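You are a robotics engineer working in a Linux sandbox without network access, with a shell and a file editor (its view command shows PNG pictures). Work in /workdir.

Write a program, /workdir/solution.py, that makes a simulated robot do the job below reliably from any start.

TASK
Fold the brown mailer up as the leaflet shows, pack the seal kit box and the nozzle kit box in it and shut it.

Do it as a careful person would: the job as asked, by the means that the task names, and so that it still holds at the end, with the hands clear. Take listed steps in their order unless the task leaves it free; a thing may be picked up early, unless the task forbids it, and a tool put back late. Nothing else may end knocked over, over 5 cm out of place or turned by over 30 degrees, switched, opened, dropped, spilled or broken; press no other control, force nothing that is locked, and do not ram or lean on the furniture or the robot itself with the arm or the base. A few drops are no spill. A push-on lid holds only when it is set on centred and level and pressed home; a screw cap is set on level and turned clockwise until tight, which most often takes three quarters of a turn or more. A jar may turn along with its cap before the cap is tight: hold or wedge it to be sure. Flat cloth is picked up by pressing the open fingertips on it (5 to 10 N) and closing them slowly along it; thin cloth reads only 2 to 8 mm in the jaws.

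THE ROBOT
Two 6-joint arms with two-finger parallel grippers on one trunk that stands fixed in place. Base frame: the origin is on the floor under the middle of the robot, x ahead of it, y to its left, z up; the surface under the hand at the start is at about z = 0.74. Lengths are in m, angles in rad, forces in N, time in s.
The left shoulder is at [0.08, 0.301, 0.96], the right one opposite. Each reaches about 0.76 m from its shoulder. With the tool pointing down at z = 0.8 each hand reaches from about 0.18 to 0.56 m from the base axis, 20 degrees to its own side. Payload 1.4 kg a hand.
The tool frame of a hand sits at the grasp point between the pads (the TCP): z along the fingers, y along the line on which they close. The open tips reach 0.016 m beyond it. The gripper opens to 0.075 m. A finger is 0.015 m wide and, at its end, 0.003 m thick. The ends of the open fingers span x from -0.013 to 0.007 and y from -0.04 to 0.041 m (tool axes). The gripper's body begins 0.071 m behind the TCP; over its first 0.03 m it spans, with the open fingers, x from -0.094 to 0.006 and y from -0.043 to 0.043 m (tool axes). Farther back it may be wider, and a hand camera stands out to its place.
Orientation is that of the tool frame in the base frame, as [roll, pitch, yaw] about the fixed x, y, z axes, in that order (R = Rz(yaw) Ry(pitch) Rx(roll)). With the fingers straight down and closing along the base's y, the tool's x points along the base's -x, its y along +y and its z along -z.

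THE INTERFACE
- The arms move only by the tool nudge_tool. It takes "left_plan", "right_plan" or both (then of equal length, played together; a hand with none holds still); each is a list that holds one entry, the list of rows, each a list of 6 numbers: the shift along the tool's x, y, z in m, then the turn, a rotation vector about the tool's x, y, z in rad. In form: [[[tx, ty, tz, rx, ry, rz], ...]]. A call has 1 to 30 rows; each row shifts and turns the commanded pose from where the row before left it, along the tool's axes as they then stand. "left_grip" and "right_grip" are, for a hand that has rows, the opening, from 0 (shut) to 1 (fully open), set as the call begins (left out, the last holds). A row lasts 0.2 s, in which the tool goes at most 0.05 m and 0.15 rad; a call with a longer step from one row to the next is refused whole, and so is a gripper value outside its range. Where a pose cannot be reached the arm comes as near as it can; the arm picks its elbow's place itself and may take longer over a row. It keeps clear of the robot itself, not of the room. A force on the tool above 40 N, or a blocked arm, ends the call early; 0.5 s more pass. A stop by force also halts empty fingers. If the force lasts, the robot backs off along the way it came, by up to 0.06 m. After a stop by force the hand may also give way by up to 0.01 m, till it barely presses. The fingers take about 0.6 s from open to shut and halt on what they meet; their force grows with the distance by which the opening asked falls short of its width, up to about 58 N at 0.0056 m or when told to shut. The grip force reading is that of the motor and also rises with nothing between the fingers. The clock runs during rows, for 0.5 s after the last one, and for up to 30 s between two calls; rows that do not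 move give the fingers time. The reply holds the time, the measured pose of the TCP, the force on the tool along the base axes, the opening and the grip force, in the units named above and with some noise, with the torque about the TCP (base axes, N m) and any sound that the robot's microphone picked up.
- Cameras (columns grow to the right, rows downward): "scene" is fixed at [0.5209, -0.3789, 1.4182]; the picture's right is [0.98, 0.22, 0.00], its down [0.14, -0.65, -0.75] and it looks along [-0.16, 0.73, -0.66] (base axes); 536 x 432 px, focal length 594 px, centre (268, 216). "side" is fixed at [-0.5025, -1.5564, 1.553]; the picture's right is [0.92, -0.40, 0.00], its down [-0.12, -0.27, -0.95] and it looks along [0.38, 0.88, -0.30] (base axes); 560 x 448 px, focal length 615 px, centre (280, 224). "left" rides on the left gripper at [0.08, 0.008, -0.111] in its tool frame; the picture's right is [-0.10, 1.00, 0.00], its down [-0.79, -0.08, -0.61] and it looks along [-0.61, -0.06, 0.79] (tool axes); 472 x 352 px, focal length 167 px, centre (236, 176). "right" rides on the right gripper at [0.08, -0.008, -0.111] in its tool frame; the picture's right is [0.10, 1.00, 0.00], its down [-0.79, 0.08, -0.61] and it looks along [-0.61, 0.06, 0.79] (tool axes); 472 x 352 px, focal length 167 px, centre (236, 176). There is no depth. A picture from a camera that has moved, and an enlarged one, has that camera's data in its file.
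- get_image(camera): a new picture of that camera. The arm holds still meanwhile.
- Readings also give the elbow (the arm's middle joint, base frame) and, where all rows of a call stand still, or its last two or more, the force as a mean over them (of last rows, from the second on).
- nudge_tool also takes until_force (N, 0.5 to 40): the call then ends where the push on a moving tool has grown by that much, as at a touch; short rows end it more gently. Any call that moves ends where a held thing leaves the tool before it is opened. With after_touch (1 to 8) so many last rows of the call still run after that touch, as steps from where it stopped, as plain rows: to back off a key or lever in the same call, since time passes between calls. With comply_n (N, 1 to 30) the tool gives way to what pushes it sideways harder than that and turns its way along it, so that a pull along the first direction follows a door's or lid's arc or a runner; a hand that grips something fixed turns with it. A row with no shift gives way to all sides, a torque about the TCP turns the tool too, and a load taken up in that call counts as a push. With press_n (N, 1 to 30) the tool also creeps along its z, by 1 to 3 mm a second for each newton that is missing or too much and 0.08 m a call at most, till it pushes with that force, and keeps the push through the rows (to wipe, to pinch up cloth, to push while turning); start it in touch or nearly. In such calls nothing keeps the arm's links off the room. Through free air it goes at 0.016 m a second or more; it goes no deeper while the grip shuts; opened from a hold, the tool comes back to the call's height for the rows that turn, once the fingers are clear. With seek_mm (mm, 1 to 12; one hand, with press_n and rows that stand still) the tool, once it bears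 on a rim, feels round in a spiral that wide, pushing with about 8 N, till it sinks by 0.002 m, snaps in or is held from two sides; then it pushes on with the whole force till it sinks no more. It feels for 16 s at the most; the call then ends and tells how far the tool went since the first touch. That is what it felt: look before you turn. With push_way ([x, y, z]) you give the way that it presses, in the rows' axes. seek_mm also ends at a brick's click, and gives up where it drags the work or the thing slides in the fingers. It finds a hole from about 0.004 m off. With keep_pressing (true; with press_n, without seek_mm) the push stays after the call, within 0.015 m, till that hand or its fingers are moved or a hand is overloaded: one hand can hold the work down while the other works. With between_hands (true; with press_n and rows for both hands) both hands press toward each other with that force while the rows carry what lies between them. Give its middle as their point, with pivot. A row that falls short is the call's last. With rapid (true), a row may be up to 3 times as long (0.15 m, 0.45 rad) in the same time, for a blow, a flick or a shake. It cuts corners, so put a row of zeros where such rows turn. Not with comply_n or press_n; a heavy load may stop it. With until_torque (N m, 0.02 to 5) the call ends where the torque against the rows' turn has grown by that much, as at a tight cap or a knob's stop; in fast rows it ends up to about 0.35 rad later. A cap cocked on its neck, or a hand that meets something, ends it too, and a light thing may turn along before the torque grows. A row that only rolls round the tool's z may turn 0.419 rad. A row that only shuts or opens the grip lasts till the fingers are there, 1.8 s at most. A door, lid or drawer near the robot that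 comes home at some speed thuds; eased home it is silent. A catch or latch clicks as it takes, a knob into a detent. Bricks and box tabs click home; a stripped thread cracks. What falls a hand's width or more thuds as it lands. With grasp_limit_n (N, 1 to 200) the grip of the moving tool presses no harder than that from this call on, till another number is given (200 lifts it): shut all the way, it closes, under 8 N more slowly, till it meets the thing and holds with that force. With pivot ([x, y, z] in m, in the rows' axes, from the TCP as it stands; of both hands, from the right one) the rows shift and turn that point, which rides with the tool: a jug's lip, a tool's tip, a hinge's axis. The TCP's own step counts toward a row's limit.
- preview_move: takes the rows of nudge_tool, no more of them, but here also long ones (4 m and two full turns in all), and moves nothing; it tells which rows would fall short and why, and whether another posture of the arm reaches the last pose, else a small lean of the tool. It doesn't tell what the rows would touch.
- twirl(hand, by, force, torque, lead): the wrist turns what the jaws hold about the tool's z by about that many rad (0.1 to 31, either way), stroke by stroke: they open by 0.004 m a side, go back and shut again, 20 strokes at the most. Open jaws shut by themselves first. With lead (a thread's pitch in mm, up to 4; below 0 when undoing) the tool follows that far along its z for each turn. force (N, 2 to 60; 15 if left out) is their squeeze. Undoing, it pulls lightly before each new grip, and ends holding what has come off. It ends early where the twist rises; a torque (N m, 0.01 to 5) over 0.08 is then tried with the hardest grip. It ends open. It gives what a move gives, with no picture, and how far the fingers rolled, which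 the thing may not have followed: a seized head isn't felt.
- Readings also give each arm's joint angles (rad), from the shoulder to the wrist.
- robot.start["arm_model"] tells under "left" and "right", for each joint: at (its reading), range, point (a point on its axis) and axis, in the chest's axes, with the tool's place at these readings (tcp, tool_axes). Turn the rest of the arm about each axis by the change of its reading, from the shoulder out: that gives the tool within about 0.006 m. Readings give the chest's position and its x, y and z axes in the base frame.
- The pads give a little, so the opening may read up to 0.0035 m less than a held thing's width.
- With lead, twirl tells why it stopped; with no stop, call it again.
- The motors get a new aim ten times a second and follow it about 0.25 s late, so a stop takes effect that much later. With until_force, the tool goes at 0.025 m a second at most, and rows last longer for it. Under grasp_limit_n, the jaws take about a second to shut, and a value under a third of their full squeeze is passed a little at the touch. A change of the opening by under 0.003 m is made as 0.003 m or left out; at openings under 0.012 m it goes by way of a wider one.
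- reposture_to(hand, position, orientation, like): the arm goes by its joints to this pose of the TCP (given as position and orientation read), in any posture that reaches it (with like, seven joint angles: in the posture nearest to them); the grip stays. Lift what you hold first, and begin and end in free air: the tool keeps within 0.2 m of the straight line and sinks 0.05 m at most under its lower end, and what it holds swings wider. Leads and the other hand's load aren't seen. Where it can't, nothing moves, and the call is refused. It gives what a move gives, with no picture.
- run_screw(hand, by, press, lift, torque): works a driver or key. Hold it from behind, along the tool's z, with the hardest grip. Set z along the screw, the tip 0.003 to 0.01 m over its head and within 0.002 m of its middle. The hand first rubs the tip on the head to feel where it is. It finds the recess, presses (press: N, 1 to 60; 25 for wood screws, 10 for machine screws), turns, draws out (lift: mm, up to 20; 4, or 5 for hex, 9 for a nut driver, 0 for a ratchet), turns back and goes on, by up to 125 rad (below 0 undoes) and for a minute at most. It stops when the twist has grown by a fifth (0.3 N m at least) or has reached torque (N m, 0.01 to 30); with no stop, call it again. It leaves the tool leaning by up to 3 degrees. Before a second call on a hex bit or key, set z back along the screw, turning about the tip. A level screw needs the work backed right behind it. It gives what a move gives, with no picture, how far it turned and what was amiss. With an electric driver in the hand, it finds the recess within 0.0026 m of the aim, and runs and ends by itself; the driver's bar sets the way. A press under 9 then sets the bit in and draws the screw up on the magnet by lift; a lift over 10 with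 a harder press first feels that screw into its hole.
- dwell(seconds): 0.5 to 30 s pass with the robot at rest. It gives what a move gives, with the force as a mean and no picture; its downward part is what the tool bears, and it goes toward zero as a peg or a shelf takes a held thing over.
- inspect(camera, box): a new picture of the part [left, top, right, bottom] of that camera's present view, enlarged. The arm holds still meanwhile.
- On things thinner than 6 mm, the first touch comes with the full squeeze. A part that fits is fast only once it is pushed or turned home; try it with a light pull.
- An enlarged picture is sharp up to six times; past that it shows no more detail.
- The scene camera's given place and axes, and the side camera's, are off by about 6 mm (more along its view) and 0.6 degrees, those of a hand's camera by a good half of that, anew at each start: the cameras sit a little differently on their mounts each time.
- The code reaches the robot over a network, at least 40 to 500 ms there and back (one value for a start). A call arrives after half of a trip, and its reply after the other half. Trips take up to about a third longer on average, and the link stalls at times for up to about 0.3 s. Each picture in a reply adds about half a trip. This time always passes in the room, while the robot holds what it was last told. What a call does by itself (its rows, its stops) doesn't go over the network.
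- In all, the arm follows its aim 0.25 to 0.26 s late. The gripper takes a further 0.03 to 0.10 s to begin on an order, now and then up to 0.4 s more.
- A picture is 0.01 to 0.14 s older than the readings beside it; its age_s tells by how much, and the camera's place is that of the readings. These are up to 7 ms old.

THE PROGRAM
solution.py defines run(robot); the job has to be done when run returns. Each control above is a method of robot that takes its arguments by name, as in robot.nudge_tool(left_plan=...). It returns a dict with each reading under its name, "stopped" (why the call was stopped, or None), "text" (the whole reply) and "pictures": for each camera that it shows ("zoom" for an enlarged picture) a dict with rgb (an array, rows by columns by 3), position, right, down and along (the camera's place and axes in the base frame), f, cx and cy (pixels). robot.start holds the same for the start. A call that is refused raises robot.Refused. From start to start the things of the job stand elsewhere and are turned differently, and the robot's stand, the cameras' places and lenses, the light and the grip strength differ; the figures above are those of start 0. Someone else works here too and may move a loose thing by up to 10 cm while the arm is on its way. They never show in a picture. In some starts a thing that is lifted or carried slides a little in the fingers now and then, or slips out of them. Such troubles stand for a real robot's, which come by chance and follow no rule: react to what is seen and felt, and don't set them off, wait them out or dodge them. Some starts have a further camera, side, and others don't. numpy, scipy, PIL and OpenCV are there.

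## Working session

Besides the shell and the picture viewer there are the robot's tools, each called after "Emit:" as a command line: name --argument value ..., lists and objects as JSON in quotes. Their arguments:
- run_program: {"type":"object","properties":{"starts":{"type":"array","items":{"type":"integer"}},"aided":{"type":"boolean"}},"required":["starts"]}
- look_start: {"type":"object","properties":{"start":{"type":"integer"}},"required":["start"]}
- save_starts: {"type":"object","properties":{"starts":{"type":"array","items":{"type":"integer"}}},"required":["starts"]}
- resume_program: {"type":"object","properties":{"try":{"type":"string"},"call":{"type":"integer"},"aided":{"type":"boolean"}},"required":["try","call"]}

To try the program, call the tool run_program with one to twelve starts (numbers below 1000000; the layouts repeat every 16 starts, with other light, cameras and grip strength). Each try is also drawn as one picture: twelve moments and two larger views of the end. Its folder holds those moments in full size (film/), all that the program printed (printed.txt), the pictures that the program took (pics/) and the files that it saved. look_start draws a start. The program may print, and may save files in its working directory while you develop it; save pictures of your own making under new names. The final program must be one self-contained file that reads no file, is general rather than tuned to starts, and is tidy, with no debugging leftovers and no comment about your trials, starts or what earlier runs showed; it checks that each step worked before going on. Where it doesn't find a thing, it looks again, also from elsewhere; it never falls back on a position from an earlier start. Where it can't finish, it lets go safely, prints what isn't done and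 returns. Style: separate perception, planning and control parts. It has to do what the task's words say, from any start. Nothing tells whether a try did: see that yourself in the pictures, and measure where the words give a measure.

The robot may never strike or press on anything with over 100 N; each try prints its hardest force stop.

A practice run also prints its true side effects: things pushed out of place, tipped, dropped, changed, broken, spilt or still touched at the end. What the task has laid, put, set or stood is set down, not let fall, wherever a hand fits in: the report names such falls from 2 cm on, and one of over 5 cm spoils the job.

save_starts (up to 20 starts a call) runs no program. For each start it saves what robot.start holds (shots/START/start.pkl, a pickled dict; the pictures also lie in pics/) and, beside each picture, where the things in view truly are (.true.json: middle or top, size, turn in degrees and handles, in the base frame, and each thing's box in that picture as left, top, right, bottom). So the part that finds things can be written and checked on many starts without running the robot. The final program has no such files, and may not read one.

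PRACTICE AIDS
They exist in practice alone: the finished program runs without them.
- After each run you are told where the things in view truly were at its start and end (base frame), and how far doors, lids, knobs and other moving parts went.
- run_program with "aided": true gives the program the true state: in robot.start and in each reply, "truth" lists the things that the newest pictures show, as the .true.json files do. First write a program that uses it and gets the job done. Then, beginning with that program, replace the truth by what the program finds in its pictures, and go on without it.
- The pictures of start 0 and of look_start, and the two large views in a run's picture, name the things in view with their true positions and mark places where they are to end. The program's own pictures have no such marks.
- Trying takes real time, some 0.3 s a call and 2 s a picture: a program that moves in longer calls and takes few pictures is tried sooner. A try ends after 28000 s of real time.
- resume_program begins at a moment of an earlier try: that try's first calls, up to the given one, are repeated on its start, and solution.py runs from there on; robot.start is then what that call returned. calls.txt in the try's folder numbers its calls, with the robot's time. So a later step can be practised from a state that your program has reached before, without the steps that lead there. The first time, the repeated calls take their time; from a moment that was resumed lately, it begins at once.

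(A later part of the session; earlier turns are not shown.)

```bash
cd /workdir && cat p/i_hands.py
```

```text
class Hands:
    """Makes the strokes that have been planned. Each begins with the hand at its first station."""
    SETTING_TIME = 10       # a crease that is held bent for so long springs back less
    SURE = .88              # the agreement with the pictures from which on a fit is trusted

    def __init__(self, arms, eyes, scene):
        self.arms, self.eyes, self.scene = arms, eyes, scene
        self.lookouts = {}

    def router(self, hand, avoid=None):
        other = self.arms.points(OTHER[hand])
        return Router(hand, FULL_OPENING, self.scene, [np.vstack(both) for both in zip(other, avoid)] if avoid else other)

    def park(self, hand, avoid=None, slope=Step.SLOPE):
        """Takes a hand out of the way, to where its camera sees the mailer. `avoid` is where the other arm is to go."""
        arms, router = self.arms, self.router(hand, avoid)
        place, tool = self.lookouts.get((hand, slope), (None, None))
        if place is None or carry_length(place, self.scene.mailer) > 45 or router.clearance(solve(hand, tool[None]))[0] < 20:
            tool = lookout(hand, arms.models[hand].mount, router, self.scene.points(), place_of(self.eyes.scene_camera), slope)
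            self.lookouts[hand, slope] = self.scene.mailer, tool
        if max(apart(arms.last[hand].tool, tool)) > 3:
            arms.travel(hand, tool, arms.opening(hand), self.scene)

    def park_both(self, slope=Step.SLOPE):
        """Parks both hands as far as it can. The one may have to wait for the other."""
        for hand in sorted(HANDS, key=lambda hand: -self.arms.tool(hand)[2, 3]) * 2:
            with suppress(Trouble):
                self.park(hand, slope=slope)

    def clear_for(self, hand, strokes):
        """Parks the other hand clear of a stroke, and of the card as the stroke moves it."""
        card = apply(self.scene.mailer, np.vstack([card_points(state)[::12] for state in strokes.states]))
        on_hand, *others = (points[::3] for points in swept_points(strokes, hand, self.scene.mailer))
        self.park(OTHER[hand], (np.vstack([on_hand, card]), *others))

    def approach(self, hand, strokes):
        self.arms.travel(hand, self.scene.mailer @ strokes.tools[0, 0], strokes.openings[0, 0], self.scene)

    @staticmethod
    def poised(hold, tool):
        """Where a holding hand comes from and goes back to."""
        return pose(10 * Z) @ tool if "at" in hold.notes else tool @ pose(-40 * Z)

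    def approach_hold(self, hand, hold):
        self.arms.travel(hand, self.poised(hold, self.scene.mailer @ hold.tools[0, 0]), hold.openings[0, 0], self.scene)

    def hold(self, hand, hold):
        """Presses the card down with the fingertips, or takes it by a wall."""
        arms, tool = self.arms, self.scene.mailer @ hold.tools[0, 0]
        if "at" in hold.notes:
            arms.move({hand: [Way(tool, at=hold.notes["at"][0]), Way(tool, -hold.press * Z, hold.notes["at"][0])]}, step=5)
        else:
            arms.move({hand: [Way(tool)]})
            self.pinch(hand, "the wall")
            arms.move({hand: [Way(tool, -hold.press * Z)]})

    def release(self, hand, hold):
        arms, tool = self.arms, self.scene.mailer @ hold.tools[0, 0]
        arms.move({hand: [Way(tool)]}, rest=1)
        if "at" not in hold.notes:
            arms.grip(hand, hold.openings[0, 0])
        arms.move({hand: [Way(self.poised(hold, tool))]})

    def pinch(self, hand, what, force=40):
        self.arms.grip(hand, 0, force, rest=5)
        if self.arms.opening(hand) < .8:
            raise Trouble(f"{what} is not in the {hand} hand")

    def let_go(self):
        """Stops pressing and holding, and draws each hand that is near the card back and up."""
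        arms = self.arms
        for hand in HANDS:
            with suppress(Trouble):
                arms.move({hand: [Way(arms.tool(hand))]}, rest=3)
            if arms.grips[hand] < arms.opening(hand) - .8:
                with suppress(Trouble):
                    arms.grip(hand, min(arms.opening(hand) + 18, FULL_OPENING))
        for hand in sorted(HANDS, key=lambda hand: -arms.tool(hand)[2, 3]):
            tools = arms.tool(hand) @ pose(np.outer(range(0, 71, 10), -Z))
            tools = np.concatenate([tools, pose(np.outer(np.arange(0, TABLE_Z + 140 - tools[-1, 2, 3], 10), Z)) @ tools[-1]])
            q = solve(hand, tools)
            gaps = np.minimum(arm_gap(arm_parts(hand, q, FULL_OPENING), arms.points(OTHER[hand])), 1000 * (joint_margin(q) - .04))
            count = np.argmin(np.r_[gaps >= min(gaps[0], 10) - 3, False])
            if np.linalg.norm(self.scene.points() - place_of(tools[0]), axis=1).min() < 80:
                with suppress(Trouble):
                    arms.move({hand: [Way(tool) for tool in tools[:count]]}, step=11)

    def roll(self, roll, choice, squeeze=9):
        arms, mailer, hand, notes, press = self.arms, self.scene.mailer, choice.hand, choice.notes, roll.PRESS

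        def way(lean, opening, height=0.0, force=press, pull=0.0):
            tool, pin = roll.tool(notes, lean, opening, height)
            return Way(mailer @ tool, -force * Z - pull * mailer[:3, :3] @ PANELS[roll.flap].out, pin)

        arms.move({hand: [way(-3.5, FULL_OPENING, 12, 0)]})
        for _ in range(6):
            flat = roll.rest < 8
            leans = (-3.5, 0, 3, 6, 10, 18, 26, 34) if flat else np.linspace(0, notes["lean"], 7)
            arms.move({hand: [way(leans[0], FULL_OPENING, force=0), way(leans[0], FULL_OPENING)]}, step=5)
            ways = [way(lean, roll.opening(lean, roll.carried(lean)) - 3, pull=3) for lean in leans]
            arms.move({hand: ways[:1]}, rest=5, openings={hand: roll.length - 15 if flat else 0}, grasp_limit_n=squeeze)
            w0 = arms.opening(hand)  #D
            arms.move({hand: ways[1:]}, swing=2.5 if flat else 4.5, rest=1)
            self.note(f'rest {roll.rest:.0f} w0 {w0:.1f} w {arms.opening(hand):.1f}')  #D
            bend = roll.carried(leans[-1]) if arms.opening(hand) > roll.length - 12.5 or not flat else 0
            if bend - leans[-1] > 40:
                arms.move({hand: [way(notes["lean"], BOARD, force=.7 * press)]}, step=10, rest=2, grasp_limit_n=2 * squeeze)
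                bend = roll.END if arms.opening(hand) < 20 else bend
            if bend >= roll.END:
                arms.wait(self.SETTING_TIME)
            arms.move({hand: [way(leans[-1] * .9, FULL_OPENING, 0, press / 2)]}, step=15, rest=1, openings={hand: FULL_OPENING},
                      grasp_limit_n=200)
            arms.move({hand: [way(leans[-1] * .6, FULL_OPENING, 0, 4), way(leans[-1] * .3, FULL_OPENING, 6, 0)]})
            if bend >= roll.END:
                return
            if not bend:
                break
            roll = roll.raised(max(roll.rest, .85 * sprung_back(bend)))
        raise Trouble(f"the {roll.flap} flap did not come up")

    def hoist(self, hoist, choice):
        arms, mailer, hand, notes = self.arms, self.scene.mailer, choice.hand, choice.notes
        ways = [Way(mailer @ hoist.tool(notes, station), mailer[:3, :3] @ hoist.force(station), (TUCK_END - TUCK_Y - hoist.DEPTH) * Z)
                for station in hoist.stations(notes["lean"])]
        arms.move({hand: ways[:1]})
        self.pinch(hand, "the tuck flap", 200)
        arms.move({hand: ways[1:hoist.FARTHEST + 1]}, step=10, swing=5, rest=2)
        self.note('farthest')  #D
        arms.wait(self.SETTING_TIME)
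        arms.move({hand: ways[hoist.FARTHEST + 1:]}, step=10, swing=5, rest=1)
        self.leave(choice)

    def leave(self, choice):
        """Opens the hand and takes it to the last station."""
        self.arms.grip(choice.hand, choice.stroke.openings[0, -1])
        self.arms.move({choice.hand: [Way(self.scene.mailer @ choice.stroke.tools[0, -1])]})

    def sweep(self, sweep, choice):
        arms, mailer, hand, notes = self.arms, self.scene.mailer, choice.hand, choice.notes

        def way(angle, gap=0.0):
            return Way(mailer @ sweep.tool(notes, angle, gap), mailer[:3, :3] @ sweep.force(notes, angle))

        arms.move({hand: [way(angle) for angle in np.linspace(sweep.angles[sweep.flap], sweep.END + sweep.BEYOND, 13)]}, step=5)
        if sweep.PRESS:
            down = unit(mailer[:3, :3] @ sweep.normal(sweep.END) - 3 * Z)
            arms.move({hand: [Way(way(sweep.END + 8).tool, sweep.PRESS * down)]}, rest=4)
            arms.move({hand: [Way(way(sweep.END).tool, .6 * sweep.PRESS * down)]})
        arms.wait(self.SETTING_TIME)
        self.note('held')  #D
        back = np.linspace(sweep.END, sprung_back(sweep.END), 4)
        arms.move({hand: [Way(way(angle).tool) for angle in back] + [Way(way(back[-1], 8).tool)]}, step=5)

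    def lead(self, lead, choice):
        arms, hand, (_, grip, *way, upright, _) = self.arms, choice.hand, self.scene.mailer @ choice.stroke.tools[0]
        arms.move({hand: [Way(grip)]})
        self.pinch(hand, "the front wall", 200)
        for part in np.array_split(way, 2):
            arms.move({hand: [Way(tool) for tool in part]}, step=10, swing=4, rest=3)
            self.note('part')  #D
        arms.move({hand: [Way(upright, -3 * Z)]}, swing=4, rest=4, grasp_limit_n=8)      # a wall that has slid in the fingers slides back
        self.note('eased')  #D
        arms.move({hand: [Way(upright)]})
        self.leave(choice)
        self.scene.mailer = self.scene.mailer @ lead.places[-1]

    def stand(self, _, choice):
        arms, hand, (_, grip, half, upright, _) = self.arms, choice.hand, self.scene.mailer @ choice.stroke.tools[0]
        arms.move({hand: [Way(grip)]})
        self.pinch(hand, "the ear")
        arms.move({hand: [Way(tool, -4 * Z) for tool in (grip, half, upright)]}, swing=4, rest=5)
        self.note('upright')  #D
        arms.move({hand: [Way(upright)]})
        self.leave(choice)

    def wrap(self, wrap, choice):
        arms, mailer, hand, notes = self.arms, self.scene.mailer, choice.hand, choice.notes
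        lead, other = np.zeros(3), OTHER[hand]
        arms.move({hand: [Way(mailer @ choice.stroke.tools[0, 1])]})
        for station in wrap.stations():
            tool, opening = wrap.tool(notes, station)
            arms.move({hand: [Way(mailer @ pose(lead) @ tool, mailer[:3, :3] @ wrap.force(station))]}, step=9, rest=int(station[1] > 100),
                      openings={hand: opening}, grasp_limit_n=200)
            if opening > 0:
                lead = np.clip(lead + (0, .4, .6) * place_of(tool - inverse(mailer) @ arms.tool(hand)), -25, 25)
            if station[1] in (55, 120, 160): self.note(f'{station[1]} lead {lead[1:]}')  #D
        arms.grip(hand, 0, 25)
        self.note('pinched')  #D
        self.scene.angles.update(wrap.state(wrap.stations()[-1]))
        for _ in range(3):
            if not arms.clicks:
                self.pinch_again(hand, mailer @ pose(wrap.HIGHER * Z) @ tool)
            if not arms.clicks:
                self.release(other, choice.hold)
                self.park(other)
                self.lock(wrap, hand)
                self.approach_hold(other, choice.hold)
                self.hold(other, choice.hold)
        arms.move({hand: [Way(arms.tool(hand))]}, rest=3, openings={hand: 38}, grasp_limit_n=200)
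        self.note('opened')  #D
        arms.move({hand: [Way(arms.last[hand].tool @ pose(-85 * Z))]})
        self.note('left')  #D

    def pinch_again(self, hand, tool):
        """Eases the grip on a side wall, creeps to this pose and takes the wall anew."""
        arms, aim = self.arms, tool
        arms.move({hand: [Way(arms.tool(hand))]}, rest=2, openings={hand: 16}, grasp_limit_n=200)
        for _ in range(3):
            arms.move({hand: [Way(aim)]}, rest=1)
            aim = pose(.8 * place_of(tool - arms.tool(hand))) @ aim
        arms.grip(hand, 0, 18, rest=6)
        self.note('again')  #D

    def lock(self, wrap, hand):
        """Rolls the hand that pinches a side wall inward against its own grip, until the tab clicks into its slot."""
        arms, mailer = self.arms, self.scene.mailer
        pinch = arms.tool(hand)
        for angle, moment in ((0, 0), (3, 800), (7, 1300), (11, 1500), (15, 1600), (19, 1700)):
            if not arms.clicks:
                twist = -SIDES[wrap.side] * moment * mailer[:3, 1]
                arms.move({hand: [Way(mailer @ wrap.rolled(inverse(mailer) @ pinch, angle), -15 * Z, moment=twist)]}, swing=2, rest=2)
                self.note(f'rolled {angle} clicks {arms.clicks} roll {np.degrees(to_rotvec(inverse(mailer)@arms.tool(hand)@inverse(pinch)@mailer))}')  #D
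        arms.move({hand: [Way(pinch, -8 * Z), Way(pinch)]}, swing=4, rest=1)
        self.note('unrolled')  #D

    def press(self, step, choice):
        arms, hand, at, (above, *way) = self.arms, choice.hand, choice.notes["at"], self.scene.mailer @ choice.stroke.tools[0]
        arms.move({hand: [Way(tool, at=at) for tool in way] + [Way(way[-1], -step.PRESS * Z, at)]}, step=5, rest=2)
        self.note('pressed')  #D
        arms.wait(step.SECONDS)
        arms.move({hand: [Way(way[-1]), Way(above)]})

    def slide(self, choice, offset=0 * Z, force=8):
        """Presses the fingertips down at the second station and draws along what they press on. Gives the shift."""
        arms, hand, at, (_, *way, _) = self.arms, choice.hand, choice.notes["at"], pose(offset) @ self.scene.mailer @ choice.stroke.tools[0]
        arms.move({hand: [Way(pose(10 * Z) @ way[0], at=at), Way(way[0], at=at), Way(way[0], -force * Z, at)]}, step=5, rest=2)
        self.note('pressed')  #D
        for tool in way[1:]:
            arms.move({hand: [Way(tool, force * (.4 * unit(place_of(way[-1] - way[0])) - Z), at)]}, step=6)
            self.note('dragged')  #D
            if (tool - arms.tool(hand))[2, 3] > 15:
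                break
        arms.move({hand: [Way(tool), Way(pose(25 * Z) @ tool)]})
        return pose(place_of(tool - way[0]))

    def drag(self, drag, choice):
        drag.kit.place = self.slide(choice, place_of(drag.kit.place) - choice.notes["kit"], 4 if choice.notes["out"].any() else 6) @ drag.kit.place

    def shove(self, _, choice):
        self.scene.mailer = self.slide(choice) @ self.scene.mailer

    def watch(self, hand, guesses):
        """Sees how the lid and the tuck flap stand while a hand is at them. Tells how well the pictures agree with that."""
        scene = self.scene
        views = [self.eyes.view(name, apply(scene.mailer, card_points(guesses[0]))) for name in ("scene", OTHER[hand])]
        fit = follow_lid(views, scene.mailer, guesses)
        agreement = fit.agreement if fit.count > 100 else min(fit.agreement, .8)
        self.watched(views, guesses, fit)  #D
        scene.mailer = fit.mailer if agreement > self.SURE else scene.mailer
        scene.angles = scene.angles | {name: (fit.angles if agreement > self.SURE else guesses[0])[name] for name in ("lid", "tuck")}
        return agreement

    def curl(self, tuck, choice, station, lead):
        """Goes to a station and puts right what the pictures show of the flap, or else the readings of the hand.

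        `lead` is kept up to date with how far the hand has to aim off, and how much it has to shut further.
        Tells whether the flap has come along.
        """
        arms, scene, hand = self.arms, self.scene, choice.hand
        (tool, opening, at), state, wedged = tuck.tool(choice.notes, station), tuck.state(station), station.gap <= 0
        for _ in range(3):
            mailer = scene.mailer
            arms.move({hand: [Way(mailer @ pose(lead[:3]) @ tool, mailer[:3, :3] @ (0, station.back, -station.down), at)]},
                      step=7, swing=5, rest=1, openings={hand: opening - lead[3] * wedged}, grasp_limit_n=200)
            lag, short = apply(tool, at) - apply(inverse(mailer) @ arms.tool(hand), at), 0
            if station.tuck > 100 and station.lid < 40:
                agreement = self.watch(hand, [state, state | {"lid": station.lid + 25, "tuck": 60}, state | {"tuck": 15}])
                short = max(min(station.tuck, 116) - scene.angles["tuck"], 0)
                if agreement < .5 or short > 22 or carry_length(mailer, scene.mailer) > 20:
                    self.note('lost')  #D
                    return False
                if agreement > self.SURE and not wedged:
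                    lag = 1.75 * (tuck.spot(state) - tuck.spot(state | {"lid": scene.angles["lid"], "tuck": station.tuck - short}))
            self.note(f'{station.lid:.0f},{station.tuck:.0f} lag {lag[1:]} lead {lead[1:]}')  #D
            lead += (*.4 * lag - place_of(inverse(mailer) @ scene.mailer), .5 * short * wedged)
            lead[:] = np.clip(lead, (0, -15, -15, 0), (0, 20, 20, 12))
            if short < (5 if station.tuck > 110 else 12):
                return True
        return short < 9

    def tuck(self, tuck, choice):
        arms, scene, hand, lead = self.arms, self.scene, choice.hand, np.zeros(4)
        for station in tuck.stations():
            tool, _, at = tuck.tool(choice.notes, station)
            if not self.curl(tuck, choice, station, lead):
                break
        else:
            arms.move({hand: [Way(scene.mailer @ tool, -12 * Z, at)]})
            arms.wait(self.SETTING_TIME)
        arms.move({hand: [Way(scene.mailer @ tool)]}, rest=2, openings={hand: 70})
        arms.move({hand: [Way(pose(70 * Z) @ scene.mailer @ tool)]})
        self.note(f'risen {apart(arms.aim[hand], arms.read(hand))}')  #D
        state = tuck.state(station)
        sprung = [state | {"lid": share * station.lid, "tuck": bend} for share, bend in ((.6, 5), (.6, 30), (.5, 60))]
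        if self.watch(hand, [state] + sprung) > self.SURE and not tuck.done(scene) or station.lid < 90:
            raise Trouble("the tuck flap has not gone in")

    def pack(self, pack, choice, check):
        arms, hand, kit, scene = self.arms, choice.hand, pack.kit, self.scene
        grasp, (over, placed) = kit.place @ choice.notes["grasp"], scene.mailer @ choice.stroke.tools[0, 2:4]

        def held():
            return abs(arms.opening(hand) - kit.size[1]) < 6

        def carry(tool):
            arms.travel(hand, tool, kit.size[1], scene.without(kit), (Solid([kit.corners], 8, 2, 30), inverse(choice.notes["grasp"])))
            if not held():
                raise Trouble(f"the {kit.name} has slipped out of the hand")

        def set_down(tool, opening):
            arms.move({hand: [Way(pose(20 * Z) @ tool), Way(tool, -2 * Z)]}, step=6, rest=2)
            self.note('placed')  #D
            if (arms.tool(hand) - tool)[2, 3] > 17:
                raise Trouble(f"the {kit.name} has met something on its way down")
            arms.move({hand: [Way(tool)]}, rest=3, openings={hand: opening})
            kit.place = tool @ inverse(choice.notes["grasp"])

        arms.move({hand: [Way(pose(25 * Z) @ grasp), Way(grasp)]}, rest=1)
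        arms.grip(hand, 0, 20, rest=6)
        self.note('grasped')  #D
        if not held():
            raise Trouble(f"the {kit.name} is not in the hand")
        try:
            arms.move({hand: [Way(pose(30 * Z) @ grasp)]}, rest=3)
            carry(over)
            self.note('over')  #D
            check(hand)
            set_down(placed, choice.stroke.openings[0, 4])
        except Trouble:
            if held():
                carry(pose(30 * Z) @ grasp)
                set_down(grasp, FULL_OPENING)
            raise
        arms.move({hand: [Way(pose(20 * Z) @ placed), Way(over)]})

    def make(self, step, choice, check):
        """Makes a step. `check` is given the first hand to arrive, just before it touches anything."""
        hand, other, self.arms.clicks = choice.hand, OTHER[choice.hand], 0
        strokes = {Roll: self.roll, Hoist: self.hoist, Sweep: self.sweep, Shove: self.shove, Lead: self.lead, Stand: self.stand, Wrap: self.wrap,
                   Seat: self.press, Shut: self.press, Drag: self.drag, Pack: partial(self.pack, check=check), Tuck: self.tuck}
        if choice.hold:
            self.clear_for(other, choice.hold)
            self.approach_hold(other, choice.hold)
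            check(other)
            self.hold(other, choice.hold)
            self.approach(hand, choice.stroke)
        else:
            self.clear_for(hand, choice.stroke)
            self.approach(hand, choice.stroke)
            check(hand, getattr(step, "kit", None))
        next(stroke for kind, stroke in strokes.items() if isinstance(step, kind))(step, choice)
        if choice.hold:
            self.release(other, choice.hold)
        self.scene.angles.update(step.outcome())
```

```bash
cd /workdir && cat lg.sh; cat dev/harness.py; ls runs/105_start114 | head -100; grep -n "creasing the front" -A6 runs/105_start114/log.txt | cut -c1-260 | head -60
```

```text
#!/bin/bash
# lg.sh RUNDIR [width] [k]: the log, one line a step (k: with the kit fits)
F="saved\|residuals\|fit_kit"; [ -n "$3" ] && F="saved\|residuals"
grep -v "$F" $1/log.txt | awk '/^ /{printf " |%s",$0; next}{printf "\n%s",$0}' | sed -E "s/ +/ /g; s/array\(//g; s/['\{\}\)]//g; s/\[ /[/g; s/ \]/]/g; s/\.([] ,])/\1/g; s/\(the readings are from[^|]*//g; s/ look[0-9]+ \[([0-9]+)\] t=[0-9]+/ @\1/g; s/ ERR \[[^]]*\]//g" | cut -c1-${2:-420}; echo
# ---------------- development harness ----------------
import pickle,base64,zlib,time,traceback
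np.set_printoptions(precision=1,suppress=True,linewidth=200,legacy='1.25')
LOG=open('log.txt','w')
def log(*a): print(*[round(float(x),2) if isinstance(x,(float,np.floating)) else x for x in a],file=LOG,flush=True)
TNAME={'front wall':'front','back wall':'back','lid':'lid','tuck flap':'tuck'}
for _s in SIDES: TNAME.update({f'{_s} front ear':f'{_s} front ear',f'{_s} back ear':f'{_s} back ear',f'{_s} outer wall':f'{_s} outer',f'{_s} wall top':f'{_s} top',f'{_s} inner wall':f'{_s} inner',f'{_s} lid wing':f'{_s} wing'})
def short(n): return ''.join(w[0] for w in n.split()) if ' ' in n else n
def xyw(M): return np.r_[place_of(M)[:2],yaw_of(M)]
class Dev:
    T=np.eye(4); n=0; k=0; things={}; tilt=0; cams={}; truth=[]; aided=False; watch=(); step=None; passed=0; looks=0; angles={}; dry=False; t0=time.time(); use_truth=True; stop=99
_call=Arms.call
def call(self,name,**kw):
    r=_call(self,name,**kw); Dev.n+=1
    if r['pictures'] if 'pictures' in r else False: Dev.truth=Dev.truth+r.get('truth',[])
    extra=[l for l in r['text'].split('\n') if not l.startswith(('time','left_','right_','chest','stops so','head pan')) and 'joints allow' not in l]
    if extra and name in('nudge_tool','dwell'): log('   !',Dev.n,' | '.join(extra)[:200])
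    return r
Arms.call=call
def absorb(truth,scene):
    pts={};M=None
    for t in truth:
        n=t['name']
        if n=='brown mailer': M=t
        elif n[13:] in TNAME: p=TNAME[n[13:]]; scene.angles[p]=t['now']; pts[p]=np.array(t['pivot'])*1000
        elif 'mailer' not in n and 'centre' in t: Dev.things[n if 'kit' in n else n+str(np.round(t['centre'][:2],2))]=t
    Dev.seen=set(pts)
    if M is None: return
    def known(p): return p=='floor' or p in pts and known(PANELS[p].parent)
    pts=[(p,v) for p,v in pts.items() if known(p) and 'ear' not in p and 'wing' not in p]
    P=panel_poses(scene.angles); Dev.tilt=M['tilt']
    A=np.array([[0,0,0]]+[apply(P[p],PANELS[p].pivot) for p,_ in pts]); B=np.array([np.array(M['centre'])*1000]+[b for _,b in pts])
    x=least_squares(lambda x:np.r_[(apply(on_table(*x),A)-B)[:,:2].ravel(),wrap(x[2]-M['yaw'])],[*B[0,:2],M['yaw']],loss='soft_l1').x
    scene.mailer=Dev.T@on_table(*x)
def true_kit(n):
    t=Dev.things[n]; return Dev.T@on_table(*np.array(t['centre'][:2])*1000,t['yaw'])
def true_scene(scene):
    s=Scene(scene.mailer,dict(scene.angles),None); absorb(Dev.truth,s); return s
def changes(s,since):
    D=inverse(since.mailer)@s.mailer
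    return f'dM={xyw(D)} '+(f'tilt={Dev.tilt} ' if Dev.tilt>1 else '')+' '.join(f'{short(k)}={v:.0f}' for k,v in s.angles.items() if abs(v-Dev.angles.get(k,0))>1.9)
_view=Eyes.view
def view(self,name,points=None,spread=None):
    v=_view(self,name,points,spread); v.name=name; return v
Eyes.view=view
_init=View.__init__
def vinit(self,picture,*a): _init(self,picture,*a); self.picture={k:picture[k] for k in('rgb','f','cx','cy')}
View.__init__=vinit
def dump(views,**kw):
    pickle.dump(dict(views=[({**v.picture,'rgb':cv2.imencode('.png',v.picture['rgb'])[1]},v.camera,v.spread,v.name) for v in views],**kw),open(f'look{Dev.looks:02d}.pkl','wb')); Dev.looks+=1
def report(self,views,guesses,loose,fit):
    sc=self.scene; s=Scene(fit.mailer,fit.angles,None); out=''
    if Dev.aided:
        t=true_scene(s); e=xyw(inverse(t.mailer)@s.mailer); out=f'ERR {e} '+' '.join(f'{short(k)}{v-t.angles[k]:+.0f}' for k,v in s.angles.items() if abs(v-t.angles[k])>3.5); Dev.truth=[]
    dump(views,guesses=guesses,loose=loose,step=Dev.step); Dev.tilt=0
    log(f'   look{Dev.looks-1} [{Dev.n}] t={time.time()-Dev.t0:.0f} ag={fit.agreement:.2f}/{fit.count}',changes(s,sc),out); Dev.angles=dict(s.angles)
_views=Job.views
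def views(self,points=None): Dev.truth=[]; return _views(self,points)
Job.views=views
def snap(self,lab,cams=('scene',),c=None,half=None):
    Dev.truth=[]; P=card_points(self.scene.angles); c=(P.min(0)+P.max(0))/2 if c is None else c; half=half or np.ptp(P,axis=0).max()*.6
    for cam in cams:
        if cam in HANDS: r=self.arms.call('get_image',camera=cam); im=r['pictures'][cam]['rgb']
        else:
            T,f,W,H=Dev.cams[cam]; d=apply(inverse(T)@self.scene.mailer,vec(*c)); u=vec(W,H)/2+f*d[:2]/d[2]; hw=f*half/d[2]
            r=self.arms.call('inspect',camera=cam,box=[int(max(0,u[0]-hw)),int(max(0,u[1]-hw*.8)),int(min(W,u[0]+hw)),int(min(H,u[1]+hw*.8))]); im=r['pictures']['zoom']['rgb']
        im=cv2.resize(im,(480,384),interpolation=cv2.INTER_AREA); cv2.putText(im,f'{Dev.n} {lab}',(4,18),0,.6,(255,255,0),2)
        cv2.imwrite(f's{Dev.k:03d}.png',im[...,::-1]); Dev.k+=1
def note(self,lab):
    if Dev.dry: return
    a=self.arms; Mi=inverse(self.scene.mailer); out=''
    if lab=='trouble' or any(w in Dev.step for w in Dev.watch):
        snap(self,lab,('side',) if 'side' in Dev.cams and Dev.side else ('scene',)); out=changes(true_scene(self.scene),self.scene) if Dev.aided else ''
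    log(f'   [{Dev.n}]',lab,*[f"{h[0].upper()} err{Mi[:3,:3]@place_of(a.tool(h)-a.last[h].tool)} w{a.opening(h):.1f}" for h in HANDS if all(max(apart(a.last[h].tool,v[1]))>3 for v in self.lookouts.values())],out)
Dev.side=True
Hands.note=note
_attempt=Job.attempt
def attempt(self,step,choice): Dev.step=step.name; return _attempt(self,step,choice)
Job.attempt=attempt
class Stop(Exception): pass
def passed(self,step):
    Dev.passed+=1; save(self,f'{Dev.passed:02d}')
    if Dev.passed>=Dev.stop: raise Stop()
Job.passed=passed
def save(self,name):
    a=self.arms; sc=self.scene
    pickle.dump(dict(dev={k:getattr(Dev,k) for k in('n','things','cams','T','passed','angles','aided','looks')},aim=a.aim,last={h:w.__dict__ for h,w in a.last.items()},models={h:m.__dict__ for h,m in a.models.items()},grips=a.grips,
        mailer=sc.mailer,angles=sc.angles,w={h:a.opening(h) for h in HANDS},ground=(sc.bare.heights.astype('f4'),sc.bare.table),
        kits=[(k.place,k in sc.kits) for k in self.kits],cam=self.eyes.scene_camera,casts={n:c.shares for n,c in self.eyes.casts.items()},lookouts=self.hands.lookouts,
        lenses={n:{**{k:p[k] for k in('f','cx','cy')},'rgb':p['rgb'].shape[:2]} for n,p in self.eyes.lenses.items()}),open(name+'.st','wb'))
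    log('   saved',name,'call',Dev.n)
def restore(robot,d):
    a=Arms.__new__(Arms); a.robot,a.reading,a.clicks,a.grips,a.effort=robot,robot.start,0,d['grips'],1.
    for k,v in d['dev'].items(): setattr(Dev,k,v)
    a.aim=d['aim']; a.rests=dict.fromkeys(HANDS,0); a.last={h:Way(**w) for h,w in d['last'].items()}; a.models={}
    for h,m in d['models'].items(): a.models[h]=ArmModel(h,None); a.models[h].__dict__.update(m)
    j=Job.__new__(Job); j.arms=a; j.eyes=Eyes.__new__(Eyes); j.eyes.arms,j.eyes.scene_camera=a,d['cam']; j.eyes.casts={n:Cast() for n in d['lenses']}
    for n,s in d.get('casts',{}).items(): j.eyes.casts[n].shares=s
    j.eyes.lenses={n:{**p,'rgb':np.zeros(p['rgb'],bool)} for n,p in d['lenses'].items()}
    j.kits=kit_boxes(); j.to_do=[0]*40; j.placed,j.lies_flat=None,True
    for k,(p,_) in zip(j.kits,d['kits']): k.place=p
    j.scene=Scene(d['mailer'],d['angles'],Ground(*d['ground']),[k for k,(_,out) in zip(j.kits,d['kits']) if out])
    j.hands=Hands(a,j.eyes,j.scene); j.hands.lookouts=d['lookouts']
    if 'left_position' not in a.reading: a.wait(.5)
    return j
def setup(robot):
    if STATE: return restore(robot,pickle.loads(zlib.decompress(base64.b64decode(STATE))))
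    j=Job(robot); t=time.time(); Dev.aided='truth' in robot.start
    Dev.cams={k:(picture_pose(p),p['f'],p['rgb'].shape[1],p['rgb'].shape[0]) for k,p in robot.start['pictures'].items() if k not in HANDS}
    j.survey(); log('survey took',time.time()-t,'sim',j.arms.reading['time'])
    if Dev.aided:
        s=Scene(None,{},None); absorb(robot.start['truth'],s); first=s.mailer; absorb(Dev.truth[-60:],s); log('moved',xyw(s.mailer)-xyw(first))
        Dev.T=j.scene.mailer@inverse(s.mailer); log('frame',xyw(j.scene.mailer)-xyw(s.mailer))
        for k in j.kits:
            if k.name in Dev.things: e=xyw(inverse(true_kit(k.name))@k.place); log(k.name,'error',e[:2],wrap(e[2],180))
    save(j,'00')
    return j
def whole(j):
    skip=Dev.passed
    for stage in stages(j.kits):
        if skip<len(stage): j.work(stage[skip:])
        skip=max(skip-len(stage),0)
    log('FINISHED')
    if not Dev.dry: snap(j.hands,'end',('scene',)); s=true_scene(j.scene); log('END',*[f'{short(k)}={s.angles[k]:.0f}' for k in CREASES if k in Dev.seen])
def run(robot):
    j=None
    try: j=setup(robot); main(j)
    except Stop: log('stopped')
    except Exception as e: log('ABORT',traceback.format_exc()[-900:] if not isinstance(e,Trouble) else e)
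    log('took',time.time()-Dev.t0)

def watched(self,views,guesses,fit):
    if Dev.dry: return
    out=''
    if Dev.aided:
        t=true_scene(self.scene); hand='left' if views[1].name=='right' else 'right'; a=self.arms; Dev.truth=[]
        T=inverse(t.mailer)@a.tool(hand); P=panel_poses(t.angles); tips=sorted([apply(T,(0,s*a.opening(hand)/2,0)) for s in (1,-1)],key=lambda p:p[1])
        out=f"true {t.angles['lid']:.0f},{t.angles['tuck']:.0f} r{apply(inverse(P['tuck']),tips[0])[1]-TUCK_Y:.0f} r2{apply(inverse(P['lid']),tips[1])[1:]-(TUCK_Y,0)}"
    if Dev.aided: dump(views,guesses=[(self.scene.mailer,g) for g in guesses],loose=['lid','tuck'],truth=(t.mailer,t.angles))
    if Dev.film:
        im=cv2.resize(views[1].picture['rgb'],(400,320),interpolation=cv2.INTER_AREA); cv2.putText(im,f"{Dev.n} {guesses[0]['lid']:.0f},{guesses[0]['tuck']:.0f}",(4,18),0,.6,(255,255,0),2)
        cv2.imwrite(f's{Dev.k:03d}.png',im[...,::-1]); Dev.k+=1
    log(f"   seen {fit.angles['lid']:.0f},{fit.angles['tuck']:.0f} ag={fit.agreement:.2f}/{fit.count}/{fit.doubts.max():.1f} dy={xyw(inverse(self.scene.mailer)@fit.mailer)[1]:.0f}",out)
Hands.watched=watched; Dev.film=False
00.st
01.st
02.st
03.st
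calls.txt
film
film.png
log.txt
look00.pkl
look01.pkl
look02.pkl
look03.pkl
look04.pkl
look05.pkl
look06.pkl
look07.pkl
look08.pkl
look09.pkl
look10.pkl
look11.pkl
look12.pkl
look13.pkl
look14.pkl
look15.pkl
look16.pkl
look17.pkl
look18.pkl
look19.pkl
look20.pkl
look21.pkl
look22.pkl
look23.pkl
look24.pkl
look25.pkl
look26.pkl
look27.pkl
look28.pkl
look29.pkl
look30.pkl
look31.pkl
look32.pkl
look33.pkl
look34.pkl
look35.pkl
look36.pkl
look37.pkl
look38.pkl
look39.pkl
look40.pkl
look41.pkl
look42.pkl
look43.pkl
look44.pkl
look45.pkl
pics
printed.txt
s000.png
s001.png
s002.png
s003.png
solution.py
96:STEP creasing the front wall right 0.8 spot=[  60. -104.] follow=0.0
97-   [335] held L err[-2.1  2.9 -2.9] w0.0 R err[ -3.1 -13.  -30.5] w0.0 
98-   look24 [345] t=918 ag=0.97/761 dM=[-0.  -0.4 -0.1] front=69 ERR [0.8 0.7 0.3] 
99-    fit_kit seal kit box [379.7 450.  105.5] [96.5 96.5  0. ]
100-    fit_kit seal kit box [379.7 450.  105.5] [96.5 96.5]
101:STEP creasing the front wall right 0.8 spot=[  60. -104.] follow=0.0
102-   [360] held L err[-3.   2.4 -2.9] w0.0 R err[ -1.7 -16.3 -30.1] w0.0 
103-   look26 [370] t=1002 ag=0.98/771 dM=[ 0.3 -0.3 -0.1]  ERR [0.4 1.1 0.2] 
104-    fit_kit seal kit box [379.7 450.  105.5] [96.5 96.4  0. ]
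105-    fit_kit seal kit box [379.6 450.5 106. ] [96.2 97.3]
106-   places 1568 1329 tried 3 rough 3.29 best 3.72 creasing the back wall
107-MOVE [315.3 110.8 -38.7] [400. 100. -40.]
--
115:STEP creasing the front wall right 0.2 spot=[  60. -104.] follow=0.0
116-   [408] held L err[-7.4 -1.1 -2.8] w0.0 R err[ -4.  -19.  -32.1] w0.0 
117-   look30 [418] t=1148 ag=0.92/959 dM=[ 0.2 -0.4 -0.1] front=74 ERR [-0.5  0.   0.1] 
118-    fit_kit seal kit box [380.2 450.1 105. ] [97.  0.]
119-    fit_kit seal kit box [380.2 450.1 106. ] [97.4]
120:STEP creasing the front wall right 0.2 spot=[  60. -104.] follow=0.0
121-   [432] held L err[-6.8 -2.1 -2.6] w0.0 R err[ -2.3 -12.6 -31.4] w0.0 
122-   look32 [442] t=1208 ag=0.94/980 dM=[ 0.1 -0.1  0. ] front=69 ERR [-0.4 -0.1  0.1] 
123-    fit_kit seal kit box [380.2 450.1 106. ] [97.2  0. ]
124-    fit_kit seal kit box [380.2 450.1 105. ] [97.4]
125:STEP creasing the front wall right 0.3 spot=[  60. -104.] follow=0.0
126-   [456] held L err[-6.  -0.9 -2.6] w0.0 R err[ -3.5 -23.  -31.8] w0.0 
127-   look34 [466] t=1267 ag=0.94/977 dM=[ 0.1 -0.1 -0. ]  ERR [-0.3 -0.2  0.1] 
128-    fit_kit seal kit box [380.2 450.1 105. ] [97.  0.]
129-    fit_kit seal kit box [380.2 450.1 106. ] [97.4]
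130:   places 1510 1272 tried 1 rough 2.64 best 1.76 creasing the front wall
131-MOVE [398.3 102.4 -39.8] [398.3 102.4 -39.8]
132:STEP creasing the front wall right 0.3 spot=[  60. -104.] follow=0.0
133-   [480] held L err[-7.8 -0.9 -2.8] w0.0 R err[  0.8 -17.1 -31.8] w0.0 
134-   look36 [490] t=1363 ag=0.94/992 dM=[ 0.5 -1.2 -0.3]  ERR [ 0.3 -0.  -0.2] 
135-    fit_kit seal kit box [380.2 450.1 106. ] [97.2  0. ]
136-    fit_kit seal kit box [380.2 450.1 105. ] [97.4]
137:STEP creasing the front wall right 0.3 spot=[  60. -104.] follow=0.0
138-   [504] held L err[-7.1 -1.4 -2.5] w0.0 R err[  5.5 -16.1 -31.1] w0.0 
139-   look38 [514] t=1411 ag=0.92/979 dM=[ 0.1 -1.  -0.1]  ERR [-0.3 -0.3 -0.3] 
140-    fit_kit seal kit box [380.2 450.1 105. ] [97.  0.]
141-    fit_kit seal kit box [380.2 450.1 106. ] [97.4]
142:STEP creasing the front wall right 0.3 spot=[  60. -104.] follow=0.0
143-   [528] held L err[-8.8 -1.6 -2.6] w0.0 R err[ -1.8 -19.9 -30.2] w0.0 
144-   look40 [538] t=1464 ag=0.92/958 dM=[-0.2 -1.2 -0.3]  ERR [-0.4 -0.1  0.4] 
145-    fit_kit seal kit box [380.2 450.1 106. ] [97.2  0. ]
146-    fit_kit seal kit box [380.2 450.1 105. ] [97.4]
147:   places 1504 1279 tried 1 rough 2.64 best 1.89 creasing the front wall
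148-MOVE [396.4  99.5 -40.5] [396.4  99.5 -40.5]
149:STEP creasing the front wall right 0.3 spot=[  60. -104.] follow=0.0
150-   [552] held L err[-8.2 -0.2 -2.4] w0.0 R err[ -3.1 -19.2 -30.3] w0.0 
151-   look42 [562] t=1543 ag=0.92/962 dM=[ 0.  -1.2 -0.3]  ERR [-0.3  0.1  0.1] 
152-    fit_kit seal kit box [380.2 450.1 105. ] [97.  0.]
153-    fit_kit seal kit box [380.2 450.1 106. ] [97.4]
154:STEP creasing the front wall right 0.3 spot=[  60. -104.] follow=0.0
155-   [576] held L err[-10.3  -1.4  -2.5] w0.0 R err[  1.8 -21.  -31.9] w0.0 
156-   look44 [586] t=1604 ag=0.93/961 dM=[ 0.9 -0.2  0.1]  ERR [-0.8  0.   0.2] 
157-    fit_kit seal kit box [380.2 450.1 106. ] [97.2  0. ]
158-    fit_kit seal kit box [380.2 450.1 105. ] [97.4]
159:ABORT creasing the front wall did not work
160-took 1606.9
```

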